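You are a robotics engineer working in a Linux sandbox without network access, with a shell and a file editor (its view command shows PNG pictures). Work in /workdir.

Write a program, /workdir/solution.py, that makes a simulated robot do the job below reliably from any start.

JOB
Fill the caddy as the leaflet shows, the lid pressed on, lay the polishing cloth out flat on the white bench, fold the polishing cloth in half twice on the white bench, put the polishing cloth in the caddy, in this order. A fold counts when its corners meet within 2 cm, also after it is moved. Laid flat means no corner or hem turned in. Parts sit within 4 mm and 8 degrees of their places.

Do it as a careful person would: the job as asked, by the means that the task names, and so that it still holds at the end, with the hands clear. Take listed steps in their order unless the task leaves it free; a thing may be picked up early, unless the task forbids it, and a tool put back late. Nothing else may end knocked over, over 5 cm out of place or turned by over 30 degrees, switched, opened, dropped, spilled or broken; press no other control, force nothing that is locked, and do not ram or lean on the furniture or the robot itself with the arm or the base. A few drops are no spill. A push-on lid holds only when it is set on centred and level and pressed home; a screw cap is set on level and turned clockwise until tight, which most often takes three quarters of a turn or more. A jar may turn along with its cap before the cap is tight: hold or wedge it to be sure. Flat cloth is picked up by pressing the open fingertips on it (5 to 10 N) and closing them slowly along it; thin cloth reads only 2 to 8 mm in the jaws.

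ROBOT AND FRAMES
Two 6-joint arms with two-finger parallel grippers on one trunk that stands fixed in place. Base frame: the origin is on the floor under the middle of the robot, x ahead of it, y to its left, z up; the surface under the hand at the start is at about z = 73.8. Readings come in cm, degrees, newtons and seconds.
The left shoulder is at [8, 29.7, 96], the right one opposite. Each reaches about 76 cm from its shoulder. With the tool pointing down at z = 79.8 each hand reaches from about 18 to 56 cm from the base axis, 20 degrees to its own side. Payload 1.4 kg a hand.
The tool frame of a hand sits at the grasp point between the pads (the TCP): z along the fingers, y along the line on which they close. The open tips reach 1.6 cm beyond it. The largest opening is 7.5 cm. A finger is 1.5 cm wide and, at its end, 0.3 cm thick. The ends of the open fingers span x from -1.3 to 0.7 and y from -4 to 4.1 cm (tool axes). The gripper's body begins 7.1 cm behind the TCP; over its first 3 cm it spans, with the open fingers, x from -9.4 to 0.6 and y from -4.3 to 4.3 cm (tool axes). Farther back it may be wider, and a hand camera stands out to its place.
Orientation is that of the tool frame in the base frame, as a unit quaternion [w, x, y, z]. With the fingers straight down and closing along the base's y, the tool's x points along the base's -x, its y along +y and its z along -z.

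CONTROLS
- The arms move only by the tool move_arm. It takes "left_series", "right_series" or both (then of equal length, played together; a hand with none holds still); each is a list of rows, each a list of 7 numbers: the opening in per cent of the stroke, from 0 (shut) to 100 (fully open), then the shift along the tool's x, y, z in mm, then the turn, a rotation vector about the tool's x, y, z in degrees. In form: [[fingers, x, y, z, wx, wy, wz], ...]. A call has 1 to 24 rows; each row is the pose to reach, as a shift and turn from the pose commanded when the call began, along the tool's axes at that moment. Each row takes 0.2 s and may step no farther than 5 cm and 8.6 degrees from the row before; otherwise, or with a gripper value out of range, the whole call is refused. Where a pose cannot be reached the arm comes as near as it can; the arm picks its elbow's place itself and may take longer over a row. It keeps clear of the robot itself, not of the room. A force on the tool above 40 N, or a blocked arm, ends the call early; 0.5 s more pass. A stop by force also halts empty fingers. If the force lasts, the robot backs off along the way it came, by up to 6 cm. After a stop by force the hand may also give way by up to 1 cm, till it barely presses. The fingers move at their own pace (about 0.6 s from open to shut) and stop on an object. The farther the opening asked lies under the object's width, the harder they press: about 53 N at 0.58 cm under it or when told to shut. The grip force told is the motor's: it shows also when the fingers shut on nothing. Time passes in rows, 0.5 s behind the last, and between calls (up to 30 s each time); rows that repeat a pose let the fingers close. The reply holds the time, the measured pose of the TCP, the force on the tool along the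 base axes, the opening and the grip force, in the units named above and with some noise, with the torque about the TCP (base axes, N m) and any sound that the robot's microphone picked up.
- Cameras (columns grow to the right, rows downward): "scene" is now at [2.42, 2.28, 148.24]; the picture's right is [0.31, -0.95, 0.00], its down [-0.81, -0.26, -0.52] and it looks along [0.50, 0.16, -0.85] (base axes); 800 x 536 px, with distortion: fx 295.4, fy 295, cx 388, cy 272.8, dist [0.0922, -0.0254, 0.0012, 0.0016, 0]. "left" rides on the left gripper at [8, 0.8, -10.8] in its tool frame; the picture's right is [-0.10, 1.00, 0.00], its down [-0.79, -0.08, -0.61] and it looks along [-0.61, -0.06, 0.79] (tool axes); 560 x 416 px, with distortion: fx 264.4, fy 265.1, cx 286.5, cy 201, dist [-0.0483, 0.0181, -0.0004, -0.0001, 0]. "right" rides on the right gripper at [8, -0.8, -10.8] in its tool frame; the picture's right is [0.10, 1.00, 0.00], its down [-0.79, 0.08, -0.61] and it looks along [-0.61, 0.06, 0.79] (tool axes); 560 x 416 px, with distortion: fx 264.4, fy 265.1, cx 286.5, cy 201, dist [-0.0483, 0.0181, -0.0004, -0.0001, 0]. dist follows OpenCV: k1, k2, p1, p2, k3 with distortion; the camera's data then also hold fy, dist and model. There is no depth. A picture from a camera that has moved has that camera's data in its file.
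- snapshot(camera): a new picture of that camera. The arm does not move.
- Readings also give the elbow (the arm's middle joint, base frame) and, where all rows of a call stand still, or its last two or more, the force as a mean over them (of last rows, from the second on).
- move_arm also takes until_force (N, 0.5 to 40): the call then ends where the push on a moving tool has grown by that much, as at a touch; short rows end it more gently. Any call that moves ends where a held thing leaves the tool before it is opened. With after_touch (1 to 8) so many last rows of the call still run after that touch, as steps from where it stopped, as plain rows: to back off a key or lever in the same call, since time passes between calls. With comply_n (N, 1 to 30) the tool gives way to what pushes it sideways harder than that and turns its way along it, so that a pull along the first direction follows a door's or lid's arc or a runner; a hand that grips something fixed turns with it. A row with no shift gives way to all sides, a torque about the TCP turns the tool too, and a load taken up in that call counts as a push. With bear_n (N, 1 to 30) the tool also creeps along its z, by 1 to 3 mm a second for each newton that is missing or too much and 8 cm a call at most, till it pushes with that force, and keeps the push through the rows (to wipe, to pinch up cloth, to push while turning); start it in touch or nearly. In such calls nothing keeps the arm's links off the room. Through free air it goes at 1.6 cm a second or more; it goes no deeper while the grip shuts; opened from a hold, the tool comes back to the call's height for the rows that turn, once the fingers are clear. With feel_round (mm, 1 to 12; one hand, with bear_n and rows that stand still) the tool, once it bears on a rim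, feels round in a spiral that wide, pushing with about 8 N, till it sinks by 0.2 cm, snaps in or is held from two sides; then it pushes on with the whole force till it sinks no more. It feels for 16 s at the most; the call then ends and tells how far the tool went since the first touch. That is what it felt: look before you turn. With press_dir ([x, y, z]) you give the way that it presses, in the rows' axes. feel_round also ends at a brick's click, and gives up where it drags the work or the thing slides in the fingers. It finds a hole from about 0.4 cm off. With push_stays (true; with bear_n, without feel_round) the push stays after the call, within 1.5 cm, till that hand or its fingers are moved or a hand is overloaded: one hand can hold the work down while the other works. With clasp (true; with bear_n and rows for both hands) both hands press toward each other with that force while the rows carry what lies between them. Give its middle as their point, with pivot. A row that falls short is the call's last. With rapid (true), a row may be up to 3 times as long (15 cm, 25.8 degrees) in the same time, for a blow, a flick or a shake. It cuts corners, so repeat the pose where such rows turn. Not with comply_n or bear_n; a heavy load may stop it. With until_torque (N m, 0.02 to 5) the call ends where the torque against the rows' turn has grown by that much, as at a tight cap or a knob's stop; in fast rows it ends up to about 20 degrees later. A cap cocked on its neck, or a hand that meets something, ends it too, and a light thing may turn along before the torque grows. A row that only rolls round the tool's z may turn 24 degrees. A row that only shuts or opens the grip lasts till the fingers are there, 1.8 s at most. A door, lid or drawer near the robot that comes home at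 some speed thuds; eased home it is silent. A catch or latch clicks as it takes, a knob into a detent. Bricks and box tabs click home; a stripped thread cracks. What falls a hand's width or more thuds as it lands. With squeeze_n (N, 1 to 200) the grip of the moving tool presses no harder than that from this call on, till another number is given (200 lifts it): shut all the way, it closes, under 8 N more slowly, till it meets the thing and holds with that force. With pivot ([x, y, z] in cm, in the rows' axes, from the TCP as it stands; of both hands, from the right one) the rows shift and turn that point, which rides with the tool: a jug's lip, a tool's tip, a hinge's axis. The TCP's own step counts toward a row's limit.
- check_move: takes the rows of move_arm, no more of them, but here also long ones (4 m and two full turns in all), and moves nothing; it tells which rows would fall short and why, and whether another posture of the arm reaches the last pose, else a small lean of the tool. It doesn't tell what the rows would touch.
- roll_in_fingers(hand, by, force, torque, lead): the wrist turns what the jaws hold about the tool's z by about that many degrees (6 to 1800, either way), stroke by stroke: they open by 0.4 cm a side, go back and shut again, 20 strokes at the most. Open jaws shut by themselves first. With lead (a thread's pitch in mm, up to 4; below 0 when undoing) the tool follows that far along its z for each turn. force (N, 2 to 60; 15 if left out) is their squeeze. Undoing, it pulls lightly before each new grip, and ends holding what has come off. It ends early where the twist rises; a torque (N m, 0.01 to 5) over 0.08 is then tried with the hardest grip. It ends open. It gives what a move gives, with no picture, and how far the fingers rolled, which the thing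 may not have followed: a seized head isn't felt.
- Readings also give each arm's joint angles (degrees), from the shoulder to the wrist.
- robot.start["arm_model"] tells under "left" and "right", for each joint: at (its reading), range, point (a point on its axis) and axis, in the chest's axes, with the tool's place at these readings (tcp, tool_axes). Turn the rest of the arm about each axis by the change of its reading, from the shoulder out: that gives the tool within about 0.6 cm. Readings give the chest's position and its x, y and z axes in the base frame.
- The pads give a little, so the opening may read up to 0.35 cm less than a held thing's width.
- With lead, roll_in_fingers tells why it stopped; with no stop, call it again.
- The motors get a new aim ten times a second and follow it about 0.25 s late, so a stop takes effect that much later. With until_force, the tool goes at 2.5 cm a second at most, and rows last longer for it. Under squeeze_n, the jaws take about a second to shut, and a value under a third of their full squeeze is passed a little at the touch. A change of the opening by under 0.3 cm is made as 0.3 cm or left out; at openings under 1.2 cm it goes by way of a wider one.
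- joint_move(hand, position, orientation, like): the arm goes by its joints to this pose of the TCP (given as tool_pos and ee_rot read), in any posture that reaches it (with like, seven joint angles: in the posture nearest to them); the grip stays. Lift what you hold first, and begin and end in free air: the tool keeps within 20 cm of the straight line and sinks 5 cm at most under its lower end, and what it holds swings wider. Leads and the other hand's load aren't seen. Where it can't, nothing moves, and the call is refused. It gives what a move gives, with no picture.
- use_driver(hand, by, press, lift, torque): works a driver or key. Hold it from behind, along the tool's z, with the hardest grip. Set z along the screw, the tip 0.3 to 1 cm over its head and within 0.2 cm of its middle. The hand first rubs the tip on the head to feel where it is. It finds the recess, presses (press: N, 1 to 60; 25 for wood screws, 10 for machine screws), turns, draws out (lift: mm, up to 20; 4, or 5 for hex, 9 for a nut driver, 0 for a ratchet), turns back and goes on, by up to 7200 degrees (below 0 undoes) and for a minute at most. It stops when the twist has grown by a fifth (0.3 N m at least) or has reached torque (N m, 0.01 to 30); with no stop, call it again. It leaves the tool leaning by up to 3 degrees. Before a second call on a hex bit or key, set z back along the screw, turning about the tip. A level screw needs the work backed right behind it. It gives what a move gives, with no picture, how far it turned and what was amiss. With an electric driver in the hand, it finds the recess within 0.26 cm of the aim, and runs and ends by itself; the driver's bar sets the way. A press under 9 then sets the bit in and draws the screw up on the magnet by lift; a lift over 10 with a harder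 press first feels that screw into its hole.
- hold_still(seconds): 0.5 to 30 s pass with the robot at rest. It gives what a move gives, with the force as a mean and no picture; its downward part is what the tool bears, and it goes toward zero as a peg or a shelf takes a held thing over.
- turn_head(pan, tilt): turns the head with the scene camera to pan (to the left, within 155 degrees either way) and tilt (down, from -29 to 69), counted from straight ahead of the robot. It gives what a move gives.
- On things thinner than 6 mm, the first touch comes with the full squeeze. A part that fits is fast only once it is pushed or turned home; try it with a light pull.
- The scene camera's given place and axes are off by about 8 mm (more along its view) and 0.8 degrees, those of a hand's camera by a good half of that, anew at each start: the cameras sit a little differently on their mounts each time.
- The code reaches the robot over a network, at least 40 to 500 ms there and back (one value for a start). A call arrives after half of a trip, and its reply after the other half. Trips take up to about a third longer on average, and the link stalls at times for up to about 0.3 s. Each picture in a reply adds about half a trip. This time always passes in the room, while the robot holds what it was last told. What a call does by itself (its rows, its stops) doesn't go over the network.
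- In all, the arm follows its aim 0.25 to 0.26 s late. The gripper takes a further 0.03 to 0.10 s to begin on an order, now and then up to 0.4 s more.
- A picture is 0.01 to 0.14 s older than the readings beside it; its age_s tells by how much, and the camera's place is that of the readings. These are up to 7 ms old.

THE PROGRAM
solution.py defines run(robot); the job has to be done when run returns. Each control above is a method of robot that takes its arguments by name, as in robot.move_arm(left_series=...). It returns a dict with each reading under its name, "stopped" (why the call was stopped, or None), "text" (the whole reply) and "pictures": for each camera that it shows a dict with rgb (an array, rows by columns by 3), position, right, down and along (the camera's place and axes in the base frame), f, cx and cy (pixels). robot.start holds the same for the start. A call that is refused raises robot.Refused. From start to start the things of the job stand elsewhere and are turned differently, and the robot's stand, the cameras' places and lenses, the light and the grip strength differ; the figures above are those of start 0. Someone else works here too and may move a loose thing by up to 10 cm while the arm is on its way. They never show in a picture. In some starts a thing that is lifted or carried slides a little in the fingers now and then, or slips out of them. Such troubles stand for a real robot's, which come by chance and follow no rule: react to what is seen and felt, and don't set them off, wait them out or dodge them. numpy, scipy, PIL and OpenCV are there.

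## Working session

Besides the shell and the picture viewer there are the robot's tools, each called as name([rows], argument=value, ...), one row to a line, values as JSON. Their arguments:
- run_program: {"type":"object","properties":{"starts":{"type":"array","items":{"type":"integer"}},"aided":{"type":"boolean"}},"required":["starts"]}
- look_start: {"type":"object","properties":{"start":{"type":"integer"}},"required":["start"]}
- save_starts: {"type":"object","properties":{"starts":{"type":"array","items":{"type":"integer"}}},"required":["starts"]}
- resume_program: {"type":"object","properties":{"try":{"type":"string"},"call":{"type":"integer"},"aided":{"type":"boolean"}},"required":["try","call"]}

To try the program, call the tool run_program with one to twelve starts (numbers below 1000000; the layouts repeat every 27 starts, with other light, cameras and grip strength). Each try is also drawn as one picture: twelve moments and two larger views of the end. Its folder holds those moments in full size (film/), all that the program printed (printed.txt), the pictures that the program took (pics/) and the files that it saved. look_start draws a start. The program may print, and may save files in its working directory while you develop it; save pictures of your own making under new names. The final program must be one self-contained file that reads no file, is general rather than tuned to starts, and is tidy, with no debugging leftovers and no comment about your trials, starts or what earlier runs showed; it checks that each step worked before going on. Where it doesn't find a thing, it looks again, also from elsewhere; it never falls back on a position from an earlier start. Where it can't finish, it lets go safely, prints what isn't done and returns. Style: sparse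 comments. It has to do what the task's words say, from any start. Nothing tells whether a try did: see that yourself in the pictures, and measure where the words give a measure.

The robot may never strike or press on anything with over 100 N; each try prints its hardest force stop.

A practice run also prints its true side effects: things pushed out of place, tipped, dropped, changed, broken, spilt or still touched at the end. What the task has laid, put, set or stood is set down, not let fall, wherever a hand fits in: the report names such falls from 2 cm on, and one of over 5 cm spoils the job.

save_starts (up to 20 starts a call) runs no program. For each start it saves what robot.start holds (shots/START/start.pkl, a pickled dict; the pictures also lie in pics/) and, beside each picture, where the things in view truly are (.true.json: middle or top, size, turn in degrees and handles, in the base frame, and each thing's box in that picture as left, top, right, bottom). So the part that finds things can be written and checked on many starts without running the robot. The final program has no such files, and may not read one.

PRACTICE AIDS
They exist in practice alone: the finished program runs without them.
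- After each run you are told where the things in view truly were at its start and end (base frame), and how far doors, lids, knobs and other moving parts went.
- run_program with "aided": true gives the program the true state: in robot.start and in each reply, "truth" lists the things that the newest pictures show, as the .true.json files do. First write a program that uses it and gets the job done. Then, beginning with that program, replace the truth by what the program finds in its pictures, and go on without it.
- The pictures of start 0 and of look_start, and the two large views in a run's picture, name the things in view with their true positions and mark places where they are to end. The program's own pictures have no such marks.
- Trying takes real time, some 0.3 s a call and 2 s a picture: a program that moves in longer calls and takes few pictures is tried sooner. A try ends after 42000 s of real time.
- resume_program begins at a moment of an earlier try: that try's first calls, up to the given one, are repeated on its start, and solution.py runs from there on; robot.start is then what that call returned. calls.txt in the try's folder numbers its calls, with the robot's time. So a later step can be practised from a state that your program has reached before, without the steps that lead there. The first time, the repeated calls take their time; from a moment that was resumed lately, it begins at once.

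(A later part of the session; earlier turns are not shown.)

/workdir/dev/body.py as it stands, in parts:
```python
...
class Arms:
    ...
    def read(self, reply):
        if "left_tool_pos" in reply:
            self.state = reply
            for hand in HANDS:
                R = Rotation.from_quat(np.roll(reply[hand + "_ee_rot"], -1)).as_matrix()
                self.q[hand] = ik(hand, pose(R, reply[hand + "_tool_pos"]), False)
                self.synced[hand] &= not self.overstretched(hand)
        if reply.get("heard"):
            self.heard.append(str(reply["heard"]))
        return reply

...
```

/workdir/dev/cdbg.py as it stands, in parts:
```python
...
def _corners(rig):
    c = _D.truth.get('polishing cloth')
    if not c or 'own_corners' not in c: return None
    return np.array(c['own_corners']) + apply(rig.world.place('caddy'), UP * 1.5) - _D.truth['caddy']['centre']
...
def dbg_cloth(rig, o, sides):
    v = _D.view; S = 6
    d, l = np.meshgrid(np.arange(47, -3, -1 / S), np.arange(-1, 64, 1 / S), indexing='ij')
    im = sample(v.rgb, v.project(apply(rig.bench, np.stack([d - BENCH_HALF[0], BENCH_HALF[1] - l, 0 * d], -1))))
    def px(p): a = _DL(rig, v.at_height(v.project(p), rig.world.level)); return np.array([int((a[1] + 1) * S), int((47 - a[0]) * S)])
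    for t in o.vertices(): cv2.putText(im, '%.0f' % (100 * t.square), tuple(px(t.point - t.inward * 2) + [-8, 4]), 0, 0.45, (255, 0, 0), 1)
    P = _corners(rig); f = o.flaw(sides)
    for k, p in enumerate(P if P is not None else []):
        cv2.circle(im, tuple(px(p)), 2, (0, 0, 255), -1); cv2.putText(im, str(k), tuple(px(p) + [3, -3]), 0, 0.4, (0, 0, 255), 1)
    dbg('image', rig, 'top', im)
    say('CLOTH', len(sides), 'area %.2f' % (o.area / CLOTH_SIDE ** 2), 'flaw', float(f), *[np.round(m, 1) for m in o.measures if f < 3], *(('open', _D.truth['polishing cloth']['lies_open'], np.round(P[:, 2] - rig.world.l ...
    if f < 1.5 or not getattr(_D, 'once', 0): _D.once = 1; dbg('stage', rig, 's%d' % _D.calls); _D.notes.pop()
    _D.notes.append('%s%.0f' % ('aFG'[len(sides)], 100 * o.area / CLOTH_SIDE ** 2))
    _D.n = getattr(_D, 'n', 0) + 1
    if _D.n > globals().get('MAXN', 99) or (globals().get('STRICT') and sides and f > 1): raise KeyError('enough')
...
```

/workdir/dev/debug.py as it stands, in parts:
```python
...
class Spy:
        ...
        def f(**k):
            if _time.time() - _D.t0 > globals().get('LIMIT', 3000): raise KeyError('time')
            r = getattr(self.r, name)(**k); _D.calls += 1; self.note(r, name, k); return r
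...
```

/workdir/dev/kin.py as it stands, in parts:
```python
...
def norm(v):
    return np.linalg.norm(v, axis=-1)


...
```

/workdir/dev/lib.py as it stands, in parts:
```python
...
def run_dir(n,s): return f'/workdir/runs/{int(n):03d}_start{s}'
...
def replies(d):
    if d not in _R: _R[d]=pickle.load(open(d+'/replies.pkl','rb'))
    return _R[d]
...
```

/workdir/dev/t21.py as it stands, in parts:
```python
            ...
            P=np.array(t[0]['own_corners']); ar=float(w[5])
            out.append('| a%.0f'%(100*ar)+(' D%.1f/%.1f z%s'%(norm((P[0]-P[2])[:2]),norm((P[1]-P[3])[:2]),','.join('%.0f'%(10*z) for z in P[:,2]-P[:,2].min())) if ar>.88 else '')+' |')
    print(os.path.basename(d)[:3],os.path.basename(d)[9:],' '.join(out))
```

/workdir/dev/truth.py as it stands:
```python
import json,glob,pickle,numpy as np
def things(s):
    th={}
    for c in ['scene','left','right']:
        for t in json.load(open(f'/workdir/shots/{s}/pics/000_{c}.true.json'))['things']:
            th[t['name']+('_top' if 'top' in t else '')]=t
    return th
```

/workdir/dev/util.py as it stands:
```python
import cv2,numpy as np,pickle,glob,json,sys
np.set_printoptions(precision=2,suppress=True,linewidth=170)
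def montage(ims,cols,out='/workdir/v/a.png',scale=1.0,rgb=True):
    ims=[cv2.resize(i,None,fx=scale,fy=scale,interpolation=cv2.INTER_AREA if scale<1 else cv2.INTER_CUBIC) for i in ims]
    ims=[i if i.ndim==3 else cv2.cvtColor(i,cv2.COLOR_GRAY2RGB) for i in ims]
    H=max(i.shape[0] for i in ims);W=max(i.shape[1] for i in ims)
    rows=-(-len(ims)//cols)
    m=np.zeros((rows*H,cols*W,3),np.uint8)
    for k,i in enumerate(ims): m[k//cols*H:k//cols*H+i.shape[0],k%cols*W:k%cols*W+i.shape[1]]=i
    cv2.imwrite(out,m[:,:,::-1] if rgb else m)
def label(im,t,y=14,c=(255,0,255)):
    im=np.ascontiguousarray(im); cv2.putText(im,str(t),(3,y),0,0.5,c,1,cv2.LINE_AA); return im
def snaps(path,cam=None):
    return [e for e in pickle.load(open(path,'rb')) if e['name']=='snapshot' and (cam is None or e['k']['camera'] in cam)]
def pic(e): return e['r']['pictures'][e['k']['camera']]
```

```bash
cd /workdir/dev && for s in 135 136 139 140 142 143 145 147 138 141 148 149; do echo "== $s $(grep -E 'STAGE cork|CLOTH|FOLD|END' /workdir/runs/116_start$s*/log.txt | awk '{printf "%s:%s%s ", $1, ($3=="CLOTH"? "a" : substr($3,1,1)), ($3=="CLOTH"? $6*100 : "")}')"; done; head -5 /workdir/runs/116_start135*/log.txt; cat debug.py | head -60; ls -la --time-style=full-iso /workdir/runs/116_start135*/ | sort -k7 | awk '{print $7,$9}' | grep -E 'state|log' | cut -c1-8,19-
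```

```text
== 135 183:S 186:a24 210:a34 252:a70 293:a97 304:a97 304:F 390:a50 390:F 422:a26 422:F 431:a27 431:F 467:E 
== 136 220:S 222:a19 226:a20 250:a38 293:a74 335:a98 364:a98 364:F 410:a50 410:F 443:a27 443:F 453:a27 453:F 493:E 
== 139 255:S 258:a29 315:a60 356:a97 377:a97 416:a99 437:a99 476:a96 489:a96 489:F 490:a96 521:a95 563:a100 574:a100 574:F 618:a50 618:F 650:a26 650:F 659:a26 659:F 696:E 
== 140 167:S 170:a25 223:a27 251:a44 293:a53 349:a96 367:a96 367:F 409:a49 409:F 441:a26 441:F 450:a26 450:F 487:E 
== 142 262:S 264:a21 288:a36 347:a52 385:a35 428:a54 472:a94 504:a98 516:a98 516:F 573:a50 573:F 605:a27 605:F 616:a27 616:F 652:E 
== 143 125:S 128:a24 168:a64 210:a60 253:a76 287:a94 359:a90 389:a94 396:a94 429:a98 448:a98 448:F 504:a50 504:F 538:a27 538:F 547:a27 547:F 582:E 
== 145 164:S 166:a23 211:a50 251:a74 290:a86 331:a89 372:a97 391:a98 391:F 419:a98 450:a98 468:a98 468:F 514:a50 514:F 546:a25 546:F 555:a25 555:F 591:E 
== 147 191:S 194:a28 236:a62 240:a62 244:a62 248:a62 252:a62 256:a62 260:a62 266:a62 270:a62 346:a55 393:a60 432:a97 443:a97 443:F 498:a50 498:F 529:a26 529:F 539:a26 539:F 574:E 
== 138 140:S 142:a20 163:a19 190:a35 235:a61 276:a97 288:a97 288:F 349:a97 379:a94 414:a89 444:a90 482:a94 512:a97 525:a97 525:F 548:a97 560:a98 560:F 561:a98 593:a92 627:a97 658:a92 
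== 141 264:S 267:a25 322:a51 382:a63 432:a96 452:a97 487:a98 507:a98 541:a99 560:a99 596:a98 616:a98 650:a98 669:a98 704:a98 731:a98 731:F 779:a96 800:a96 863:a94 895:a96 
== 148 166:S 170:a23 194:a37 237:a51 282:a75 315:a95 372:a92 419:a98 432:a98 432:F 433:a98 466:a98 479:a98 479:F 480:a98 513:a97 526:a97 526:F 527:a98 559:a97 572:a98 572:F 573:a98 605:a98 
== 149 185:S 187:a20 239:a56 280:a99 291:a99 291:F 351:a99 383:a98 402:a99 402:F 458:a50 458:F 529:a50 572:a52 613:a55 658:a99 669:a99 669:F 731:a99 765:a97 778:a97 778:F 875:a51 875:F 
3 4s     follow l n11 [-0.12 -0.19  0.72 -0.96  0.31 -0.51] r n12 [ 3.87 -0.36 -0.06  0.25 -3.61  2.42] 
6 6s    obs None bench 0.75 
6 6s    route left 11 0.80 [2.6 2.6]
7 9s     follow l n3 [ 1.74  0.35 -0.06  0.63 -0.62  1.12] 
8 9s   track None caddy 0.96 [ 46.34 -12.16  73.74] False


import time as _time, pickle as _pickle, os as _os, traceback as _tb
np.set_printoptions(precision=2, suppress=True, linewidth=200)
_N = {'tin':'beeswax tin','lid':'tin lid','brush':'round wax brush','flask':'small oil flask','cork':'cork block','stand':'brush stand','caddy':'caddy','cloth':'polishing cloth'}
class _D:
    log = None; calls = 0; truth = {}; clock = 0; replies = []; last = {}; notes = []; mates = {}
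class Spy:
    def __init__(self, robot):
        self.r = robot; self.start = robot.start; self.Refused = robot.Refused; self.note(robot.start, 'start', {})
    def note(self, r, name, k):
        t = r.get('truth')
        for x in ((t['things'] if isinstance(t, dict) else t) if t else []):
            _D.truth[x['name'] + ('_top' if 'top' in x else '')] = x
        _D.clock = r.get('clock', _D.clock); _D.last = r
        slim = {a: b for a, b in r.items() if a not in ('pictures', 'text')}
        slim['pictures'] = {c: {a: b for a, b in p.items() if a != 'rgb'} for c, p in r.get('pictures', {}).items()}
        _D.replies.append((name, k, slim))
        odd = {a: b for a, b in slim.items() if b and not a.startswith(('left_', 'right_', 'chest', 'head', 'clock', 'truth', 'pictures', 'arm_model')) and 'joints allow' not in a and 'stops so far' not in a}
        if odd and _D.calls > getattr(_D, 'quiet', 0): _D.quiet = _D.calls + 6 * ('stopped' not in odd); say('  !', str(odd).replace(' hand out of reach, approached as far as the arm can', '')[:110])
    def __getattr__(self, name):
        def f(**k):
            if _time.time() - _D.t0 > globals().get('LIMIT', 3000): raise KeyError('time')
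            r = getattr(self.r, name)(**k); _D.calls += 1; self.note(r, name, k); return r
        return f
def say(*a):
    if _D.log is None: _D.log = open('log.txt', 'w')
    print('%d %.0fs' % (_D.calls, _D.clock), *[('%.2f' % x if isinstance(x, float) else x) for x in a], file=_D.log, flush=True)
def _err(rig, name):
    t = _D.truth.get(_N.get(name))
    if t is None or name not in rig.world.on: return ''
    return 'err %s' % (apply(rig.world.place(name), UP * SHAPES[name].height / 2) - t['centre'])
def dbg(kind, rig, *a):
    if kind == 'follow':
        paths, why = a
        say('    follow', *['%s n%d %s' % (h[0], len(p), rig.q[h] - p[-1][0]) for h, p in paths.items()], why or '')
    elif kind == 'look':
        a[0].n = _D.calls; _D.view = a[0]
        _D.replies[-1][2]['view'] = dict(T=a[0].T, white=getattr(a[0], 'white', None), q=dict(rig.q), bench=rig.bench if 'bench' in rig.world.slot else None, tools={h: rig.tool(h) for h in HANDS}, gaps={h: rig.gap(h) for h in HANDS}, clear=np.packbits(a[0].clear), things={n: rig.world.place(n) for n in rig.world.on})
    elif kind == 'observe':
        view, name, support = a
        say('   obs', view.hand, name, float(support), _err(rig, name))
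        if support < 0.62:
            im = view.rgb.copy(); im[~view.clear] //= 2
            for p in np.round(edge_pixels(view, SHAPES[name], inv(view.T) @ rig.world.place(name))[1]).astype(int): im[p[1]:p[1] + 2, p[0]:p[0] + 2] = (255, 0, 255)
            cv2.imwrite('o%03d_%s.jpg' % (view.n, name), im[:, :, ::-1])
    elif kind == 'track': say('  track', a[0].hand, a[1], float(a[2]), a[3] is not None and a[3][:3, 3], a[3] is not None and a[3][2, 2] < .9 and 'LYING')
    elif kind == 'route': say('   route', a[0], a[1], float(a[2]), a[3])
    elif kind == 'plan':
        b = a[1]; say('PLAN', a[0], float(b[0]), *((b[1], b[2].tilt, b[2].azimuth, b[3], b[4] is not None and b[4][:3, 3]) if len(b) > 2 else a[2:]))
    elif kind == 'at': say('  at', a[1], (rig.tool(a[0]) - a[2])[:3, 3], rig.state[a[0] + '_wrist_force'])
    elif kind == 'align': say('  align', *a)
    elif kind == 'say': say('  ', a[1], rig.tool(a[0])[:3, 3], rig.gap(a[0]), rig.state[a[0] + '_wrist_force'])
    elif kind == 'slip': say('SLIP', a[0]); _D.notes.append('%d:%s' % (_D.calls, a[0]))
    elif kind == 'stage':
        say('STAGE', *a); _D.notes.append('%s@%d' % (a[0], _D.calls))
        _pickle.dump({k: v.__dict__ if k == 'world' else v for k, v in rig.__dict__.items() if k not in ('robot', 'state')}, open('state_%s.pkl' % a[0], 'wb'))
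    elif kind == 'image': cv2.imwrite('c%03d_%s.jpg' % (_D.calls, a[0]), a[1][:, :, ::-1])
    elif 'dbg_' + kind in globals(): globals()['dbg_' + kind](rig, *a)
    else: say(kind, *a)
01:23:47 state_tin.pkl
01:24:43 state_lid.pkl
01:25:29 state_brush.pkl
01:27:27 state_flask.pkl
01:28:37 state_cork.pkl
01:28:45 state_s186.pkl
01:44:43 state_s293.pkl
01:45:13 state_s304.pkl
01:52:02 state_s390.pkl
01:57:15 state_s422.pkl
01:59:01 state_s431.pkl
02:05:54 log.txt
```

```bash
cd /workdir/runs && grep -E 'STAGE' 116_start135*/log.txt | awk '{printf "%s %s %s | ", $1,$2,$4}'; tail -1 116_start135*/log.txt; ls -d 10[0-9]_* 11[0-5]_* | sed 's/_start/:/' | tr '\n' ' '; for d in 105_* 107_* 109_* 110_*; do echo; echo $d; ls -la --time-style=full-iso $d | sort -k7 | awk '{print $7,$9}' | grep -E 'state|log' | cut -c1-8,19- | tr '\n' ' '; grep -E 'STAGE' $d/log.txt | awk '{printf "%s %s | ", $2,$4}'; done | head -30
```

```text
41 70s tin | 73 110s lid | 104 153s brush | 150 246s flask | 183 295s cork | 186 302s s186 | 293 555s s293 | 304 586s s304 | 390 760s s390 | 422 833s s422 | 431 865s s431 | 467 946s END MEET [1.8 1.7] all 2.9 xy 2.9
100:62 101:62 102:62 103:62 104:62 105:62 106:62 107:62 108:62 109:62 110:62 111:62 112:62 113:62 114:62 115:0 115:1 115:3 115:4 115:5 115:6 
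105_start62
23:05:22 state_s3.pkl 23:08:06 log.txt 570s s3 | 
107_start62
23:12:32 state_s3.pkl 23:13:49 state_s12.pkl 23:15:47 log.txt 570s s3 | 596s s12 | 
109_start62
23:29:19 state_s3.pkl 23:35:35 state_s81.pkl 23:39:36 log.txt 444s s3 | 581s s81 | 
110_start62
23:41:08 state_s3.pkl 23:43:39 state_s26.pkl 23:51:14 log.txt 518s s3 | 576s s26 | 
```

```bash
cd /workdir/dev && cat mt.py sh.py lib.py; for s in 135 136 139 140 142 143 145 147; do echo -n "$s: "; grep -E ' T . off' /workdir/runs/116_start$s*/log.txt | awk '{printf "%s ", $1}'; echo; done
```

```text
# montage: per start, images from the last first fold on.  mt.py run kinds count scale starts...
import sys,glob,os,cv2,numpy as np
run,kinds,count,H=int(sys.argv[1]),sys.argv[2],int(sys.argv[3]),int(sys.argv[4]);rows=[]
for s in sys.argv[5:]:
    s,*at=s.split(':');d='/workdir/runs/%03d_start%s/'%(run,s)
    n=int(at[0]) if at else int([l for l in open(d+'log.txt') if ' FOLD ' in l and ' tow ' in l][-1].split()[0])
    F=sorted([(int(os.path.basename(f)[1:].split('_')[0].split('.')[0]),f) for f in glob.glob(d+'[%s][0-9]*.jpg'%kinds)]);row=[]
    for k,f in [x for x in F if x[0]>=n][:count]:
        im=cv2.imread(f)
        if 'top' in f: im=im[:,50:380]
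        if os.path.basename(f)[0]=='k': im=im[40:280,40:280]
        im=cv2.resize(im,None,fx=H/im.shape[0],fy=H/im.shape[0]);cv2.putText(im,'%s %d'%(s,k),(3,13),0,.45,(255,0,255),1);row.append(im)
    rows.append(np.hstack(row))
W=max(r.shape[1] for r in rows);cv2.imwrite('/workdir/v/a.png',np.vstack([np.pad(r,((0,0),(0,W-r.shape[1]),(0,0))) for r in rows]))
from lib import *
# sh.py cols scale run:start:call,call ...
ims=[]
for a in sys.argv[3:]:
    n,s,c=a.split(':');d=run_dir(n,s)
    for k in c.split(','):
        if '-' in k and k[0].isdigit():
            lo,hi=map(int,k.split('-'));ks=[x for x in looks(d) if lo<=x<=hi]
        elif k.isdigit(): ks=[int(k)]
        else:
            ims+=[label(cv2.imread(f)[:,:,::-1],os.path.basename(f)[:-4]) for f in sorted(glob.glob(f'{d}/{k}*.jpg'))];continue
        for x in ks:
            im=get_view(d,x).rgb
            if im.shape[1]==800: im=im[20:436,120:680]
            ims.append(label(im,f'{s}:{x}'))
montage(ims,int(sys.argv[1]),scale=float(sys.argv[2]))
import sys,time,os; sys.path.insert(0,'/workdir/dev')
from util import *
from truth import things
MODS=[m for m in ('kin','view','shapes','body','world','find','rig','parts','outline','hands','cloth','job') if os.path.exists(f'/workdir/dev/{m}.py')]
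def dbg(*a,**k): pass
for m in MODS: exec(compile(open(f'/workdir/dev/{m}.py').read(),f'/workdir/dev/{m}.py','exec'))
NAMES={'tin':'beeswax tin','lid':'tin lid','brush':'round wax brush','flask':'small oil flask','cork':'cork block','stand':'brush stand','caddy':'caddy'}
def joints(st,h):
    a=st[h+'_joint angles'];s=SIDE[h]
    return np.array([-s*a[0],a[1],a[3],a[4],s*(a[5]-90),-s*a[6]])
def mask_robot(v,st):
    B=inv(v.T);m=v.hull(apply(B,SHELF.corners+SHELF_AT),3)
    for h in HANDS:
        q=joints(st,h)
        for a,b,r in limbs(h,q): m|=v.hull(apply(B,np.vstack([a+BALL*(r+.7),b+BALL*(r+.7)])),3)
        for P in gripper_parts(7.5): m|=v.hull(apply(B@fk(h,q),P),5)
    v.clear=~m
def draw(v,shape,T,im,c=(255,0,255)):
    _,px,_=edge_pixels(v,shape,T)
    for p in np.round(px).astype(int): im[p[1],p[0]]=c
def run_dir(n,s): return f'/workdir/runs/{int(n):03d}_start{s}'
_R={}
def replies(d):
    if d not in _R: _R[d]=pickle.load(open(d+'/replies.pkl','rb'))
    return _R[d]
def looks(d): return [k for k,r in enumerate(replies(d)) if r[0]=='snapshot']
def get_view(d,n):
    name,k,r=replies(d)[n];cam=k['camera'];p=dict(r['pictures'][cam])
    F=[f for f in sorted(glob.glob(d+'/pics/*.png'),key=lambda f:int(os.path.basename(f).split('_')[0])) if not os.path.basename(f).startswith('000')]
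    L=looks(d);p['rgb']=cv2.imread(F[L.index(n)-len(L)])[:,:,::-1].copy()
    v=View(p);v.hand=None if cam=='scene' else cam;i=v.info=r.get('view');v.n=n
    if i:
        v.T=i['T'];v.white=i['white'];v.clear=np.unpackbits(i['clear'])[:v.height*v.width].reshape(v.height,v.width)>0
    t=r.get('truth');v.truth={x['name']+('_top' if 'top' in x else ''):x for x in ((t['things'] if isinstance(t,dict) else t) if t else [])}
    return v
135: 386 420 465 
136: 406 441 491 
139: 614 648 694 
140: 405 439 485 
142: 569 603 650 
143: 501 536 580 
145: 509 544 589 
147: 495 527 572 
```

```bash
cd /workdir/dev && python sh.py 4 0.9 116:135:m386,m420 116:136:m406,m441 116:139:m614,m648 116:140:m405,m439 116:142:m569,m603 116:143:m501,m536 116:145:m509,m544 116:147:m495,m527; ls /workdir/v | head
```

```text
a.png
b.png
cal1.pkl
cal2.pkl
```

View /workdir/v/a.png

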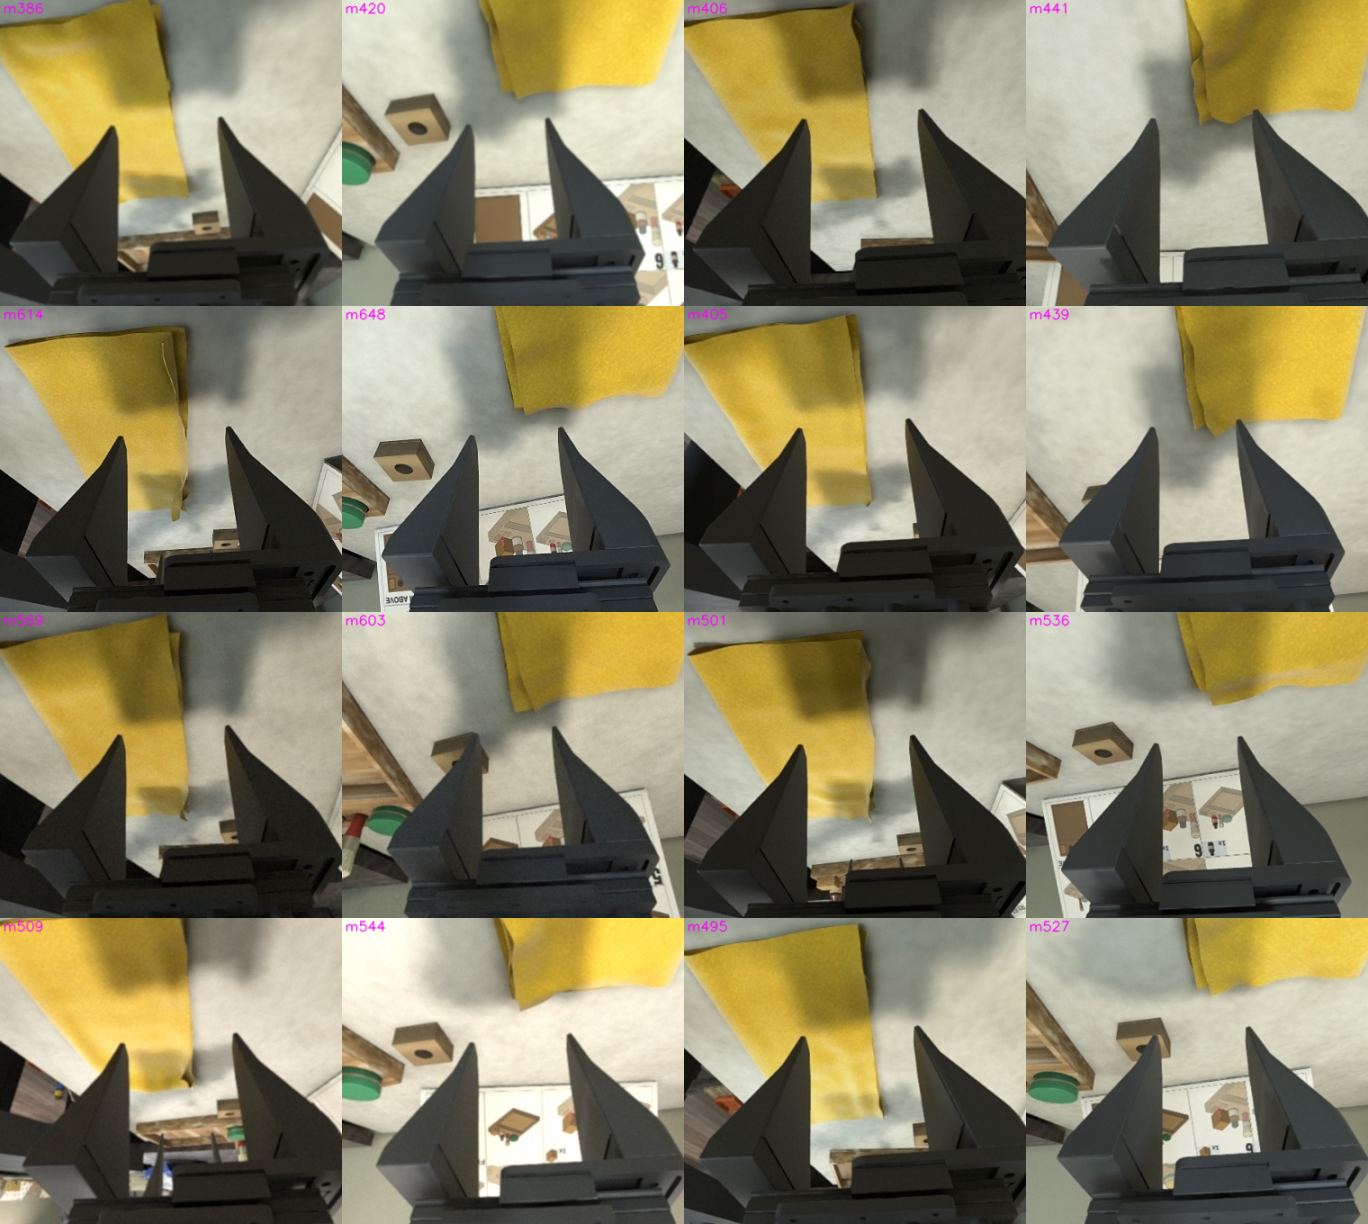

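```bash
cd /workdir/dev && cat > t51.py <<'E'
# per start: which corner each pinch took, and the corners' heights at nearly flat sightings
from lib import *
import re
for s in sys.argv[2:]:
    d=run_dir(sys.argv[1],s);R=replies(d);out=[]
    def truth(n,step=-1):
        while 0<=n<len(R):
            t=R[n][2].get('truth')
            for x in ((t['things'] if isinstance(t,dict) else t) if t else []):
                if 'own_corners' in x: return np.array(x['own_corners']),x['lies_open']
            n+=step
    for l in open(d+'/log.txt'):
        w=l.split()
        if len(w)<3 or not w[0].isdigit(): continue
        n=int(w[0])
        if w[2]=='pinch':
            P=truth(n)[0];M=re.findall(r'([lr]) \S+/\S+ (\S+)',l)
            for h,g in M:
                p=np.array(R[n-2][2][('left' if h=='l' else 'right')+'_tool_pos']);D=norm((P-p)[:,:2]);k=D.argmin()
                out.append('%s%d@%.0f(%s)'%('H' if len(M)==2 else 't',k,D[k],g[1:]))
        if w[2]=='CLOTH' and w[3]=='0':
            P,o=truth(n)
            out.append('|%.0f %s|'%(100*float(w[5]),' '.join('%.1f'%z for z in P[:,2]-P[:,2].min())+' D%.1f/%.1f'%(norm((P[0]-P[2])[:2]),norm((P[1]-P[3])[:2])) if float(w[5])>.9 else ''))
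        if w[2]=='FOLD' and 'tow' in l: out.append('FOLD');break
    print(s,' '.join(out))
E
python t51.py 116 135 136 139 140 142 143 145 147 138 149
```

```text
135 |24 | t3@1(.21) |34 | t3@1(.32) t0@3(.21) |70 | t0@1(.17) t1@2(.24) |97 0.0 1.7 0.0 0.5 D40.7/40.2| |97 0.0 1.7 0.0 0.5 D40.7/40.2| FOLD
136 |19 | |20 | t0@2(.25) |38 | t2@1(.25) t3@3(.28) |74 | t0@1(.23) t1@1(.11) |98 0.0 0.1 0.4 0.7 D41.3/36.5| |98 0.0 0.5 0.3 1.4 D41.6/38.6| FOLD
139 |29 | t3@3(.27) t1@0(.16) |60 | t0@1(.23) t3@1(.27) |97 1.4 0.0 0.3 1.8 D40.1/40.8| |97 1.5 0.0 0.3 1.8 D39.9/40.8| H1@2(.27) H2@4(.27) |99 0.5 1.8 0.0 0.0 D40.6/39.5| |99 0.4 1.5 0.0 0.0 D40.7/39.7| H0@2(.23) H3@5(.23) |96 1.3 0.0 0.1 1.7 D40.1/39.8| |96 1.3 0.0 0.1 1.7 D40.1/39.8| |96 1.3 0.0 0.1 1.7 D40.1/39.8| H1@2(.27) H2@3(.27) |95 1.4 0.0 1.7 1.7 D39.9/39.1| t0@3(.20) t3@3(.20) |100 1.0 0.0 1.1 2.2 D41.2/39.6| |100 1.0 0.0 1.1 2.2 D41.2/39.6| FOLD
140 |25 | t1@1(.00) t0@4(.00) t0@3(.00) |27 | t1@1(.40) |44 | t1@4(.32) t3@6(.25) |53 | t0@1(.25) t1@4(.00) t1@1(.22) |96 1.5 0.0 0.3 0.0 D40.0/40.8| |96 1.5 0.0 0.3 0.0 D39.9/40.8| FOLD
142 |21 | t3@1(.24) |36 | t1@4(.00) t1@2(.22) t3@0(.36) |52 | t0@4(.00) t0@2(.28) |35 | t0@7(.30) t3@11(.21) |54 | t2@2(.30) t1@2(.21) |94 0.0 1.3 3.8 0.9 D38.9/39.1| H0@4(.20) H3@1(.28) |98 0.0 1.2 0.2 0.6 D41.7/39.7| |98 0.0 1.2 0.2 0.6 D41.7/39.7| FOLD
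143 |24 | t3@1(.23) t3@7(.38) |64 | t2@0(.17) t1@2(.23) |60 | t3@1(.26) t2@6(.29) |76 | H1@4(.26) H0@3(.26) |94 0.0 0.0 0.0 0.5 D40.7/39.6| H2@4(.00) H3@5(.00) H2@3(.26) H3@5(.00) t3@4(.20) |90 | H1@2(.26) H0@2(.26) |94 0.0 0.0 0.0 0.0 D41.0/36.2| |94 0.0 0.0 0.0 0.0 D41.0/36.2| H2@4(.26) H3@2(.26) |98 0.0 0.0 0.0 0.0 D41.2/37.8| |98 0.0 0.0 0.0 0.0 D41.2/38.2| FOLD
145 |23 | t3@2(.20) t2@4(.29) |50 | t2@0(.26) t3@2(.26) |74 | t1@1(.24) t0@4(.24) |86 | t3@0(.26) t2@3(.24) |89 | t1@1(.24) t0@1(.26) |97 1.7 1.3 0.0 1.1 D40.4/40.0| |98 1.7 0.9 0.0 1.2 D40.2/40.6| FOLD
147 |28 | t3@0(.23) t2@4(.62) |62 | |62 | |62 | |62 | |62 | |62 | |62 | |62 | |62 | t2@2(.25) t3@13(.00) t3@11(.00) t3@12(.35) |55 | t1@4(.00) t1@3(.00) t1@4(.00) |60 | t1@1(.21) t2@1(.23) |97 0.2 0.0 0.7 0.2 D40.8/40.3| |97 0.2 0.0 0.7 0.2 D40.8/40.3| FOLD
138 |20 | t1@1(.20) |19 | t2@4(.44) |35 | t0@8(.31) t2@5(.44) |61 | t0@1(.24) t1@2(.20) |97 1.3 0.0 0.0 0.0 D39.9/41.2| |97 1.3 0.0 0.0 0.0 D39.9/41.2| FOLD
149 |20 | t1@1(.20) t3@5(.41) |56 | t3@2(.27) t0@1(.27) |99 0.6 0.0 0.1 1.7 D41.5/39.8| |99 0.6 0.0 0.1 1.7 D41.5/39.8| FOLD
```

```bash
cd /workdir/runs && for s in 135 136 139 140 142 143 145 147 138 141 148 149; do echo -n "$s: "; awk '/CLOTH 0/{ if (o!="") printf "%s || ", o; o=""; f=1} /hold|FOLD/{f=0} f&&$3=="lay"{o=o " <" substr($4,1,3) $5 ">"} f&&$3=="lack"{o=o " " $4 "#" $NF}' 116_start$s/log.txt; echo; done
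```

```text
135:  <0.0r> 0.36#2 <0.5l> 0.70#1 <0.0l> 0.03#0 <0.0l> 0.40#3 || 
136:  <0.0r> 1.33#3 1.01#3 <0.9l> -0.23#0 <0.0l> 1.19#1 0.95#1 <0.0l> -0.24#2 || 
139:  <0.0r> 0.06#2 <0.7r> 0.29#3 <1.5l> 1.48#0 2.03#0 <0.0l> 0.27#1 ||  <0.0r> 0.25#3 <0.5l> 0.78#2 <0.7l> 0.95#1 1.50#1 <0.0l> 0.24#0 ||  <0.0r> 0.36#2 <0.5l> 0.05#3 <0.2l> 0.40#0 <0.0l> 0.52#1 ||  <0.0r> 0.14#2 <0.8r> None#3 <0.6l> 0.49#0 <0.0l> 0.28#1 || 
140:  <0.0r> 0.78#3 <1.1l> 0.79#0 <0.2l> 0.94#1 0.86#1 <0.0l> 0.08#2 || 
142:  <0.0r> 0.21#3 <0.6l> 0.35#2 <0.0l> 0.19#1 <0.0l> 0.22#0 || 
143:  <0.0r> 0.30#0 <0.7r> 1.62#3 1.22#3 <0.0l> 0.09#2 <0.0l> 0.57#1 || 
145:  <0.0r> -0.10#3 <0.7r> 0.43#0 <0.6l> 0.98#1 0.88#1 <0.0l> 0.03#2 ||  <1.8r> 0.36#3 <2.8r> 0.41#0 <3.3l> 0.41#1 <1.8l> 0.02#2 || 
147:  <0.0r> 0.29#3 <1.5r> None#2 <0.2l> 0.42#1 <0.0l> 0.22#0 || 
138:  <0.0r> 0.33#2 <0.8r> 0.61#1 <0.2l> 0.63#0 <0.0l> 0.40#3 ||  <0.0r> 0.19#2 <0.4l> 0.17#1 <0.0l> 0.26#0 <0.0l> 0.16#3 ||  <0.0r> 0.19#2 <0.5l> 0.75#1 <0.0l> 0.29#0 <0.0l> 0.16#3 || 
141:  <0.0r> 0.15#2 <0.7r> 1.74#1 None#1 <0.6l> 0.19#0 <0.0l> 0.25#3 ||  <0.0r> 1.77#1 1.96#1 <0.5r> 0.52#2 <0.2l> 0.55#3 <0.0l> -0.09#0 ||  <0.0r> 0.30#2 <0.5r> 1.48#1 1.71#1 <0.2l> 0.41#0 <0.0l> 0.28#3 ||  <0.0r> 2.42#1 2.15#1 <0.7r> 0.83#2 <0.2l> 0.63#3 <0.0l> -0.11#0 ||  <0.0r> 0.40#2 <0.5r> 1.82#1 1.51#1 <0.2l> 0.25#0 <0.0l> 0.35#3 ||  <0.0r> 1.50#1 1.29#1 <0.7r> 0.39#2 <0.2l> 0.95#3 0.47#3 <0.0l> -0.01#0 ||  <0.0r> 1.69#1 1.86#1 <0.5r> 0.28#2 <0.2l> 0.52#3 <0.0l> -0.15#0 || 
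148:  <0.0r> 0.56#1 <0.5l> 0.42#0 <0.0l> 0.15#3 <0.0l> 0.48#2 ||  <0.0r> 0.54#1 <0.2l> 0.40#0 <0.0l> 0.08#3 <0.0l> 0.31#2 ||  <0.0r> 0.62#1 <0.2l> 0.47#0 <0.0l> 0.11#3 <0.0l> -0.06#2 ||  <0.0r> 0.72#1 <0.2l> 0.47#0 <0.0l> 0.09#3 <0.0l> -0.18#2 || 
149:  <0.0r> 0.11#2 <0.7r> 0.88#3 <0.6l> 0.36#0 <0.0l> 0.10#1 ||  <0.0r> 0.17#2 <0.7r> 1.00#3 0.94#3 <0.0l> 0.14#0 <0.0l> 0.59#1 ||  <0.0r> 0.10#2 <0.7r> 0.66#3 <0.6l> 0.53#0 <0.0l> 0.20#1 ||  <0.0r> 0.23#2 <0.7l> -0.09#3 <0.0l> 0.05#0 <0.0l> 0.28#1 || 
```

```bash
cd /workdir/runs && for s in 135 136 139 140 142 143 145 147 138 141 148 149; do echo -n "$s: "; awk '$3=="FOLD"{printf " |F%s %s%s %s%s| ", $1,$5,$6,$7,$8} $3=="sweep"{printf "%s%s:%s ", substr($4,1,1),$5,substr($6,2)}' 116_start$s/log.txt; echo; done; grep -E "T . under|touch|sweep|corner" 116_start135/log.txt | awk '$1>304 && $1<372' | cut -c1-120
```

```text
135:  |F304 lt12 rt24| l15:.00 l20:.00 l12:.00 l25:.17 r15:.21  |F390 lt12 a10at| l15:.28  |F422  |  |F431 rt24 a0at| r15:.42 
136:  |F364 lt12 rt24| l15:.21 r15:.21  |F410 lt0 a10at| l15:.29  |F443  |  |F453 rt0 a0at| r15:.53 
139:  |F489  |  |F574 lt12 rt24| l15:.23 r15:.23  |F618 lt12 a10at| l15:.27  |F650  |  |F659 rt12 a0at| r15:.44 
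140:  |F367 lt12 rt24| l15:.18 r15:.22  |F409 lt0 a10at| l15:.29  |F441  |  |F450 rt0 a0at| r15:.54 
142:  |F516 lt12 rt24| l15:.20 r15:.00 r20:.23  |F573 lt12 a10at| l15:.29  |F605  |  |F616 rt12 a0at| r15:.43 
143:  |F448 lt12 rt24| l15:.00 l20:.23 r15:.20  |F504 lt24 a10at| l15:.26  |F538  |  |F547 rt0 a0at| r15:.52 
145:  |F391 lt24 rt12|  |F468 lt24 rt24| l15:.19 r15:.24  |F514 lt24 a10at| l15:.29  |F546  |  |F555 rt12 a0at| r15:.55 
147:  |F443 lt12 rt24| l15:.18 r15:.00 r20:.21  |F498 lt24 a10at| l15:.28  |F529  |  |F539 rt12 a0at| r15:.51 
138:  |F288 lt12 rt24| l15:.00 l20:.00 l12:.00 l25:.00  |F525 lt24 rt12| l15:.00  |F560  | 
141:  |F731 lt24 rt12| l15:.00 l20:.00 l12:.22 
148:  |F432  |  |F479  |  |F526  |  |F572  | 
149:  |F291 lt12 rt24| l15:.00 l20:.00 l12:.00 l25:.00  |F402 lt12 rt24| l15:.19 r15:.00 r20:.26  |F458 lt12 a10at| l15:.20 l20:.20 l12:.20 l25:.20  |F669 lt12 rt24| l15:.00 l20:.00 l12:.00 l25:.00  |F778 lt12 rt24| l15:.00 l20:.02 l12:.00 l25:.20 r15:.00 r20:.26  |F875 lt24 a10at| l15:.19 
308 600s   corner [ 0.1 -0.2] seen-true [-0.1  1.  -0.5]
309 605s touch left [-0.07 -0.32  0.06]
312 609s touch left [ 0.02 -0.02  0.  ]
314 614s T l under 6.96 tip [2.6 4.9 2.6] b 32 l 0 3[-0.2 -0.7 0.6] 
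317 620s sweep left 15 0.00
322 628s   corner [-0.4  0.2] seen-true [-0.2  0.9 -0.5]
323 632s touch left [0.19 0.02 0.05]
325 635s touch left [-0.09  0.11 -0.  ]
327 640s T l under 7.00 tip [2.6 5.0 2.6] b 32 l 0 3[-0.5 -0.3 0.5] 
330 646s sweep left 20 0.00
335 653s   corner [-0.5  0.6] seen-true [ 0.   0.9 -0.4]
336 658s touch left [0.   0.02 0.06]
338 660s touch left [-0.05 -0.07  0.05]
340 666s T l under 7.00 tip [2.6 4.9 2.6] b 32 l 0 3[-0.1 -0.9 0.5] 
343 672s sweep left 12 0.00
348 679s   corner [-0.1 -0.1] seen-true [ 0.   0.9 -0.4]
349 684s touch left [-0.03 -0.05  0.03]
353 689s touch left [-0.4   0.12 -0.55]
355 694s T l under 6.96 tip [8.7 2.8 1.4] b 32 l 0 3[-0.0 -0.9 0.5] 
358 702s sweep left 25 0.17
359 702s   corner [ 1.1 -1. ] seen-true [ 0.2  0.2 -0. ]
360 706s touch right [-0.27 -0.01 -0.02]
364 711s touch right [-0.18 -0.18 -0.19]
366 716s T r under 7.00 tip [2.9 4.6 2.0] b -32 l 0 2[-0.3 0.5 1.4] 
369 723s sweep right 15 0.21
```

```bash
cd /workdir/runs && for s in 135 136 139 140 142 143 145 147 138 141 149; do awk -v s=$s '$3=="touch"{t=$0} $3=="T"&&$5=="under"{u=$0} $3=="sweep"&&u~/b -?32/{sub(/.*tip/,"",u); sub(/b -?32 l [0-9]*/,"",u); sub(/.*\[/,"",t); print s,$1,substr($4,1,1),$5,$6,u; u=""}' 116_start$s/log.txt; done | sort -k5,5; sed -n 1,200p /workdir/dev/body.py | grep -n "def \|^class"
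```

```text
135 317 l 15 0.00  [2.6 4.9 2.6]  3[-0.2 -0.7 0.6] 
135 330 l 20 0.00  [2.6 5.0 2.6]  3[-0.5 -0.3 0.5] 
135 343 l 12 0.00  [2.6 4.9 2.6]  3[-0.1 -0.9 0.5] 
138 301 l 15 0.00  [2.7 4.8 2.4]  3[-2.3 2.4 0.1] 
138 314 l 20 0.00  [2.5 4.8 2.3]  3[-1.2 2.2 0.1] 
138 327 l 12 0.00  [2.5 4.7 2.4]  3[-0.6 1.1 0.1] 
138 340 l 25 0.00  [2.5 4.4 2.3]  3[0.3 0.9 0.1] 
138 538 l 15 0.00  [2.7 4.6 2.1]  3[-6.2 3.3 0.1] 
141 745 l 15 0.00  [3.0 4.7 2.4]  0[-1.7 1.0 0.9] 
141 758 l 20 0.00  [2.7 4.7 2.1]  0[-1.1 0.6 1.0] 
142 538 r 15 0.00  [3.2 4.8 2.8]  3[-0.4 -0.3 1.4] 
143 461 l 15 0.00  [2.8 4.5 2.3]  1[1.0 2.1 0.3] 
147 464 r 15 0.00  [3.0 4.9 2.3]  3[-0.6 -0.1 0.5] 
149 303 l 15 0.00  [2.6 5.0 2.4]  1[-1.4 1.1 0.1] 
149 316 l 20 0.00  [2.9 5.0 2.3]  1[-1.2 1.4 0.1] 
149 329 l 12 0.00  [2.8 5.0 2.6]  1[-0.5 1.0 0.1] 
149 342 l 25 0.00  [2.8 5.2 2.5]  1[0.4 0.6 0.1] 
149 424 r 15 0.00  [2.9 4.6 2.2]  2[-1.9 -1.5 0.1] 
149 682 l 15 0.00  [7.1 3.5 1.5]  1[0.4 0.2 0.1] 
149 695 l 20 0.00  [3.3 4.7 2.2]  1[-2.0 1.8 0.1] 
149 709 l 12 0.00  [3.5 4.6 2.1]  1[0.6 0.2 0.1] 
149 722 l 25 0.00  [3.4 4.6 2.2]  1[0.1 0.4 0.1] 
149 791 l 15 0.00  [3.0 4.7 2.1]  1[1.1 0.6 0.1] 
149 817 l 12 0.00  [3.0 4.6 2.2]  1[1.4 0.3 0.1] 
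149 841 r 15 0.00  [3.1 4.9 2.3]  2[-1.5 -1.5 0.1] 
149 804 l 20 0.02  [2.9 4.8 2.1]  1[1.1 0.6 0.1] 
135 358 l 25 0.17  [8.7 2.8 1.4]  3[-0.0 -0.9 0.5] 
140 379 l 15 0.18  [3.1 4.6 2.1]  2[-0.2 1.4 1.1] 
147 454 l 15 0.18  [2.8 4.5 2.3]  0[-0.3 1.9 0.6] 
145 483 l 15 0.19  [3.1 4.5 2.3]  2[-0.0 1.2 0.6] 
149 415 l 15 0.19  [2.8 4.9 2.3]  1[0.9 1.4 2.4] 
142 528 l 15 0.20  [3.4 5.0 2.5]  0[0.1 1.4 0.7] 
143 484 r 15 0.20  [3.0 4.7 2.5]  0[-0.2 1.5 0.1] 
149 831 l 25 0.20  [6.9 3.3 1.5]  1[1.3 -0.1 0.1] 
135 369 r 15 0.21  [2.9 4.6 2.0]  2[-0.3 0.5 1.4] 
136 379 l 15 0.21  [2.9 4.7 2.2]  2[-0.2 0.9 1.3] 
136 389 r 15 0.21  [2.9 4.6 2.3]  3[0.5 2.2 2.5] 
147 478 r 20 0.21  [3.0 4.6 2.1]  3[0.3 1.7 1.3] 
140 388 r 15 0.22  [3.0 4.6 2.2]  3[0.5 0.6 0.9] 
141 771 l 12 0.22  [2.9 5.0 2.2]  0[1.3 0.5 1.2] 
139 587 l 15 0.23  [2.7 4.6 2.1]  1[0.5 0.7 0.1] 
139 597 r 15 0.23  [3.1 5.0 2.9]  2[0.1 -0.2 0.1] 
142 552 r 20 0.23  [2.8 4.9 2.6]  3[0.7 0.5 0.9] 
143 475 l 20 0.23  [2.9 4.5 2.2]  1[1.1 2.0 0.2] 
145 492 r 15 0.24  [2.9 4.7 2.4]  3[-1.6 1.7 1.9] 
149 437 r 20 0.26  [2.7 4.6 2.0]  2[-0.7 1.6 0.1] 
149 854 r 20 0.26  [2.8 4.8 2.4]  2[-0.9 1.7 0.2] 
21:def both_fingers(points, gap):
25:def gripper_parts(gap):
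29:def tip_drop(R, gap=0.0):
34:def limbs(hand, q):
44:def limb_balls(hand, q):
50:def arm_balls(hand, q):
57:def apart(a, b):
61:def bent(q, least):
66:def row_share(hand, a, b):
72:class Trouble(Exception):
76:class Slip(Trouble):
80:class Blocked(Slip):
84:class Arms:
89:    def __init__(self, robot):
100:    def read(self, reply):
111:    def gap(self, hand):
114:    def overstretched(self, hand):
117:    def sync(self, hand):
132:    def play(self, orders, **options):
162:    def follow(self, paths, free=True, **options):
188:    def pushing(self, hand, q, force):
```

```bash
cd /workdir/dev && sed -n 108,215p body.py; grep -n "^GIVE\|^STIFF\|^FRIC\|^PLAY\|^SLACK\|^LAG\|^SAG" kin.py body.py
```

```text
            self.heard.append(str(reply["heard"]))
        return reply

    def gap(self, hand):
        return self.state[hand + "_finger_gap"]

    def overstretched(self, hand):
        return self.state[hand + "_joint angles"][3] < 10

    def sync(self, hand):
        """Makes the commanded pose a known one, with the elbow up; for a hand in free air."""
        if not self.synced[hand]:
            q = bent(self.q[hand], 30 * self.overstretched(hand))
            T, side = fk(hand, q), SIDE[hand]
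            try:
                reply = self.robot.joint_move(hand=hand, position=T[:3, 3].tolist(),
                                              orientation=np.roll(Rotation.from_matrix(T[:3, :3]).as_quat(), 1).tolist(),
                                              like=np.r_[-side * q[0], q[1], 0, q[2:4], 90 + side * q[4], -side * q[5]].tolist())
            except self.robot.Refused:
                return
            self.read(reply)
            self.order[hand], self.way[hand], self.synced[hand] = q, np.zeros(6), not reply["stopped"]
            self.lag[hand][:, 0] = 0

    def play(self, orders, **options):
        """Plays each hand's (joint orders, opening) rows together. Gives why they ended early, if so."""
        rows = {hand: [(self.order[hand], self.grip[hand])] for hand in orders}
        for k in range(max(map(len, orders.values()))):
            goal = {hand: series[min(k, len(series) - 1)] for hand, series in orders.items()}
            for count in itertools.count(2):
                steps = {hand: np.linspace(rows[hand][-1][0], goal[hand][0], count) for hand in orders}
                if all(row_share(hand, a, b) < 0.93 for hand, qs in steps.items() for a, b in zip(qs, qs[1:])):
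                    break
            for hand, qs in steps.items():
                rows[hand] += [(q, goal[hand][1]) for q in qs[1:]]
        scale = np.repeat([10, 1], 3)
        for first in range(1, max(map(len, rows.values())), 24):
            series = {}
            for hand in orders:
                back = inv(fk(hand, self.order[hand]))
                part = rows[hand][first:first + 24]
                series[hand + "_series"] = [
                    np.r_[np.clip(100 * grip / STROKE, 0, 100), untwist(back @ fk(hand, q)) * scale].tolist()
                    for q, grip in part]
                self.order[hand], self.grip[hand] = part[-1]
            reply = self.read(self.robot.move_arm(**series, **options))
            why = reply["stopped"] or next((f"short: {v}" for k, v in reply.items() if "out of reach" in k), None)
            if why:
                self.synced = dict.fromkeys(HANDS, False)
                for hand in orders:
                    self.order[hand], self.way[hand] = self.q[hand], np.zeros(6)
                return why
        return None

    def follow(self, paths, free=True, **options):
        """Makes the joints themselves follow the rows; learns from where they end up if the hand is free."""
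        orders, moved, start = {}, {}, dict(self.q)
        for hand, path in paths.items():
            at, (sag, slack) = self.q[hand], self.lag[hand].T
            orders[hand], moved[hand] = [], np.zeros(6, bool)
            for q, grip in path:
                going = np.abs(q - at) > 0.04
                self.way[hand] = np.where(going, np.sign(q - at), self.way[hand])
                at = np.where(going, q, at)
                moved[hand] |= going
                orders[hand].append((at + sag + self.way[hand] * slack * np.where(moved[hand], 1, 0.7), grip))
        why = self.play(orders, **options)
        for hand, path in paths.items() if free and not why else []:
            miss, P = path[-1][0] - self.q[hand], self.doubt[hand]
            drift = 0.012 + min(0.003 * norm(self.q[hand] - start[hand]), 0.08) if self.synced[hand] else 1.0
            P += np.array([0.3, 1, 1, 1, 0.4, 0.4])[:, None, None] * np.diag([drift, 0.0003])
            H = np.c_[np.ones(6), self.way[hand]] * moved[hand][:, None]
            spread = (P @ H[..., None])[..., 0]
            gain = spread / ((spread * H).sum(1, keepdims=True) + 0.04 + 0.2 * (self.q[hand][2] < 40))
            self.lag[hand] = np.clip(self.lag[hand] + gain * np.clip(miss, -2.5, 2.5)[:, None], [-3, 0], [3, 1.5])
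            self.synced[hand] &= np.abs(miss).max() < 4
            P -= gain[..., None] * spread[:, None]
        dbg("follow", self, paths, why)
        return why

    def pushing(self, hand, q, force):
        """The orders with which the tool, held at q, pushes with this force."""
        torque = np.degrees(jacobian(hand, q)[:3].T) @ force / 100
        sag, slack = self.lag[hand].T
        return q + sag + torque / self.STIFFNESS + slack * np.clip(torque / self.STIFFNESS, -1, 1) * 0.6
```

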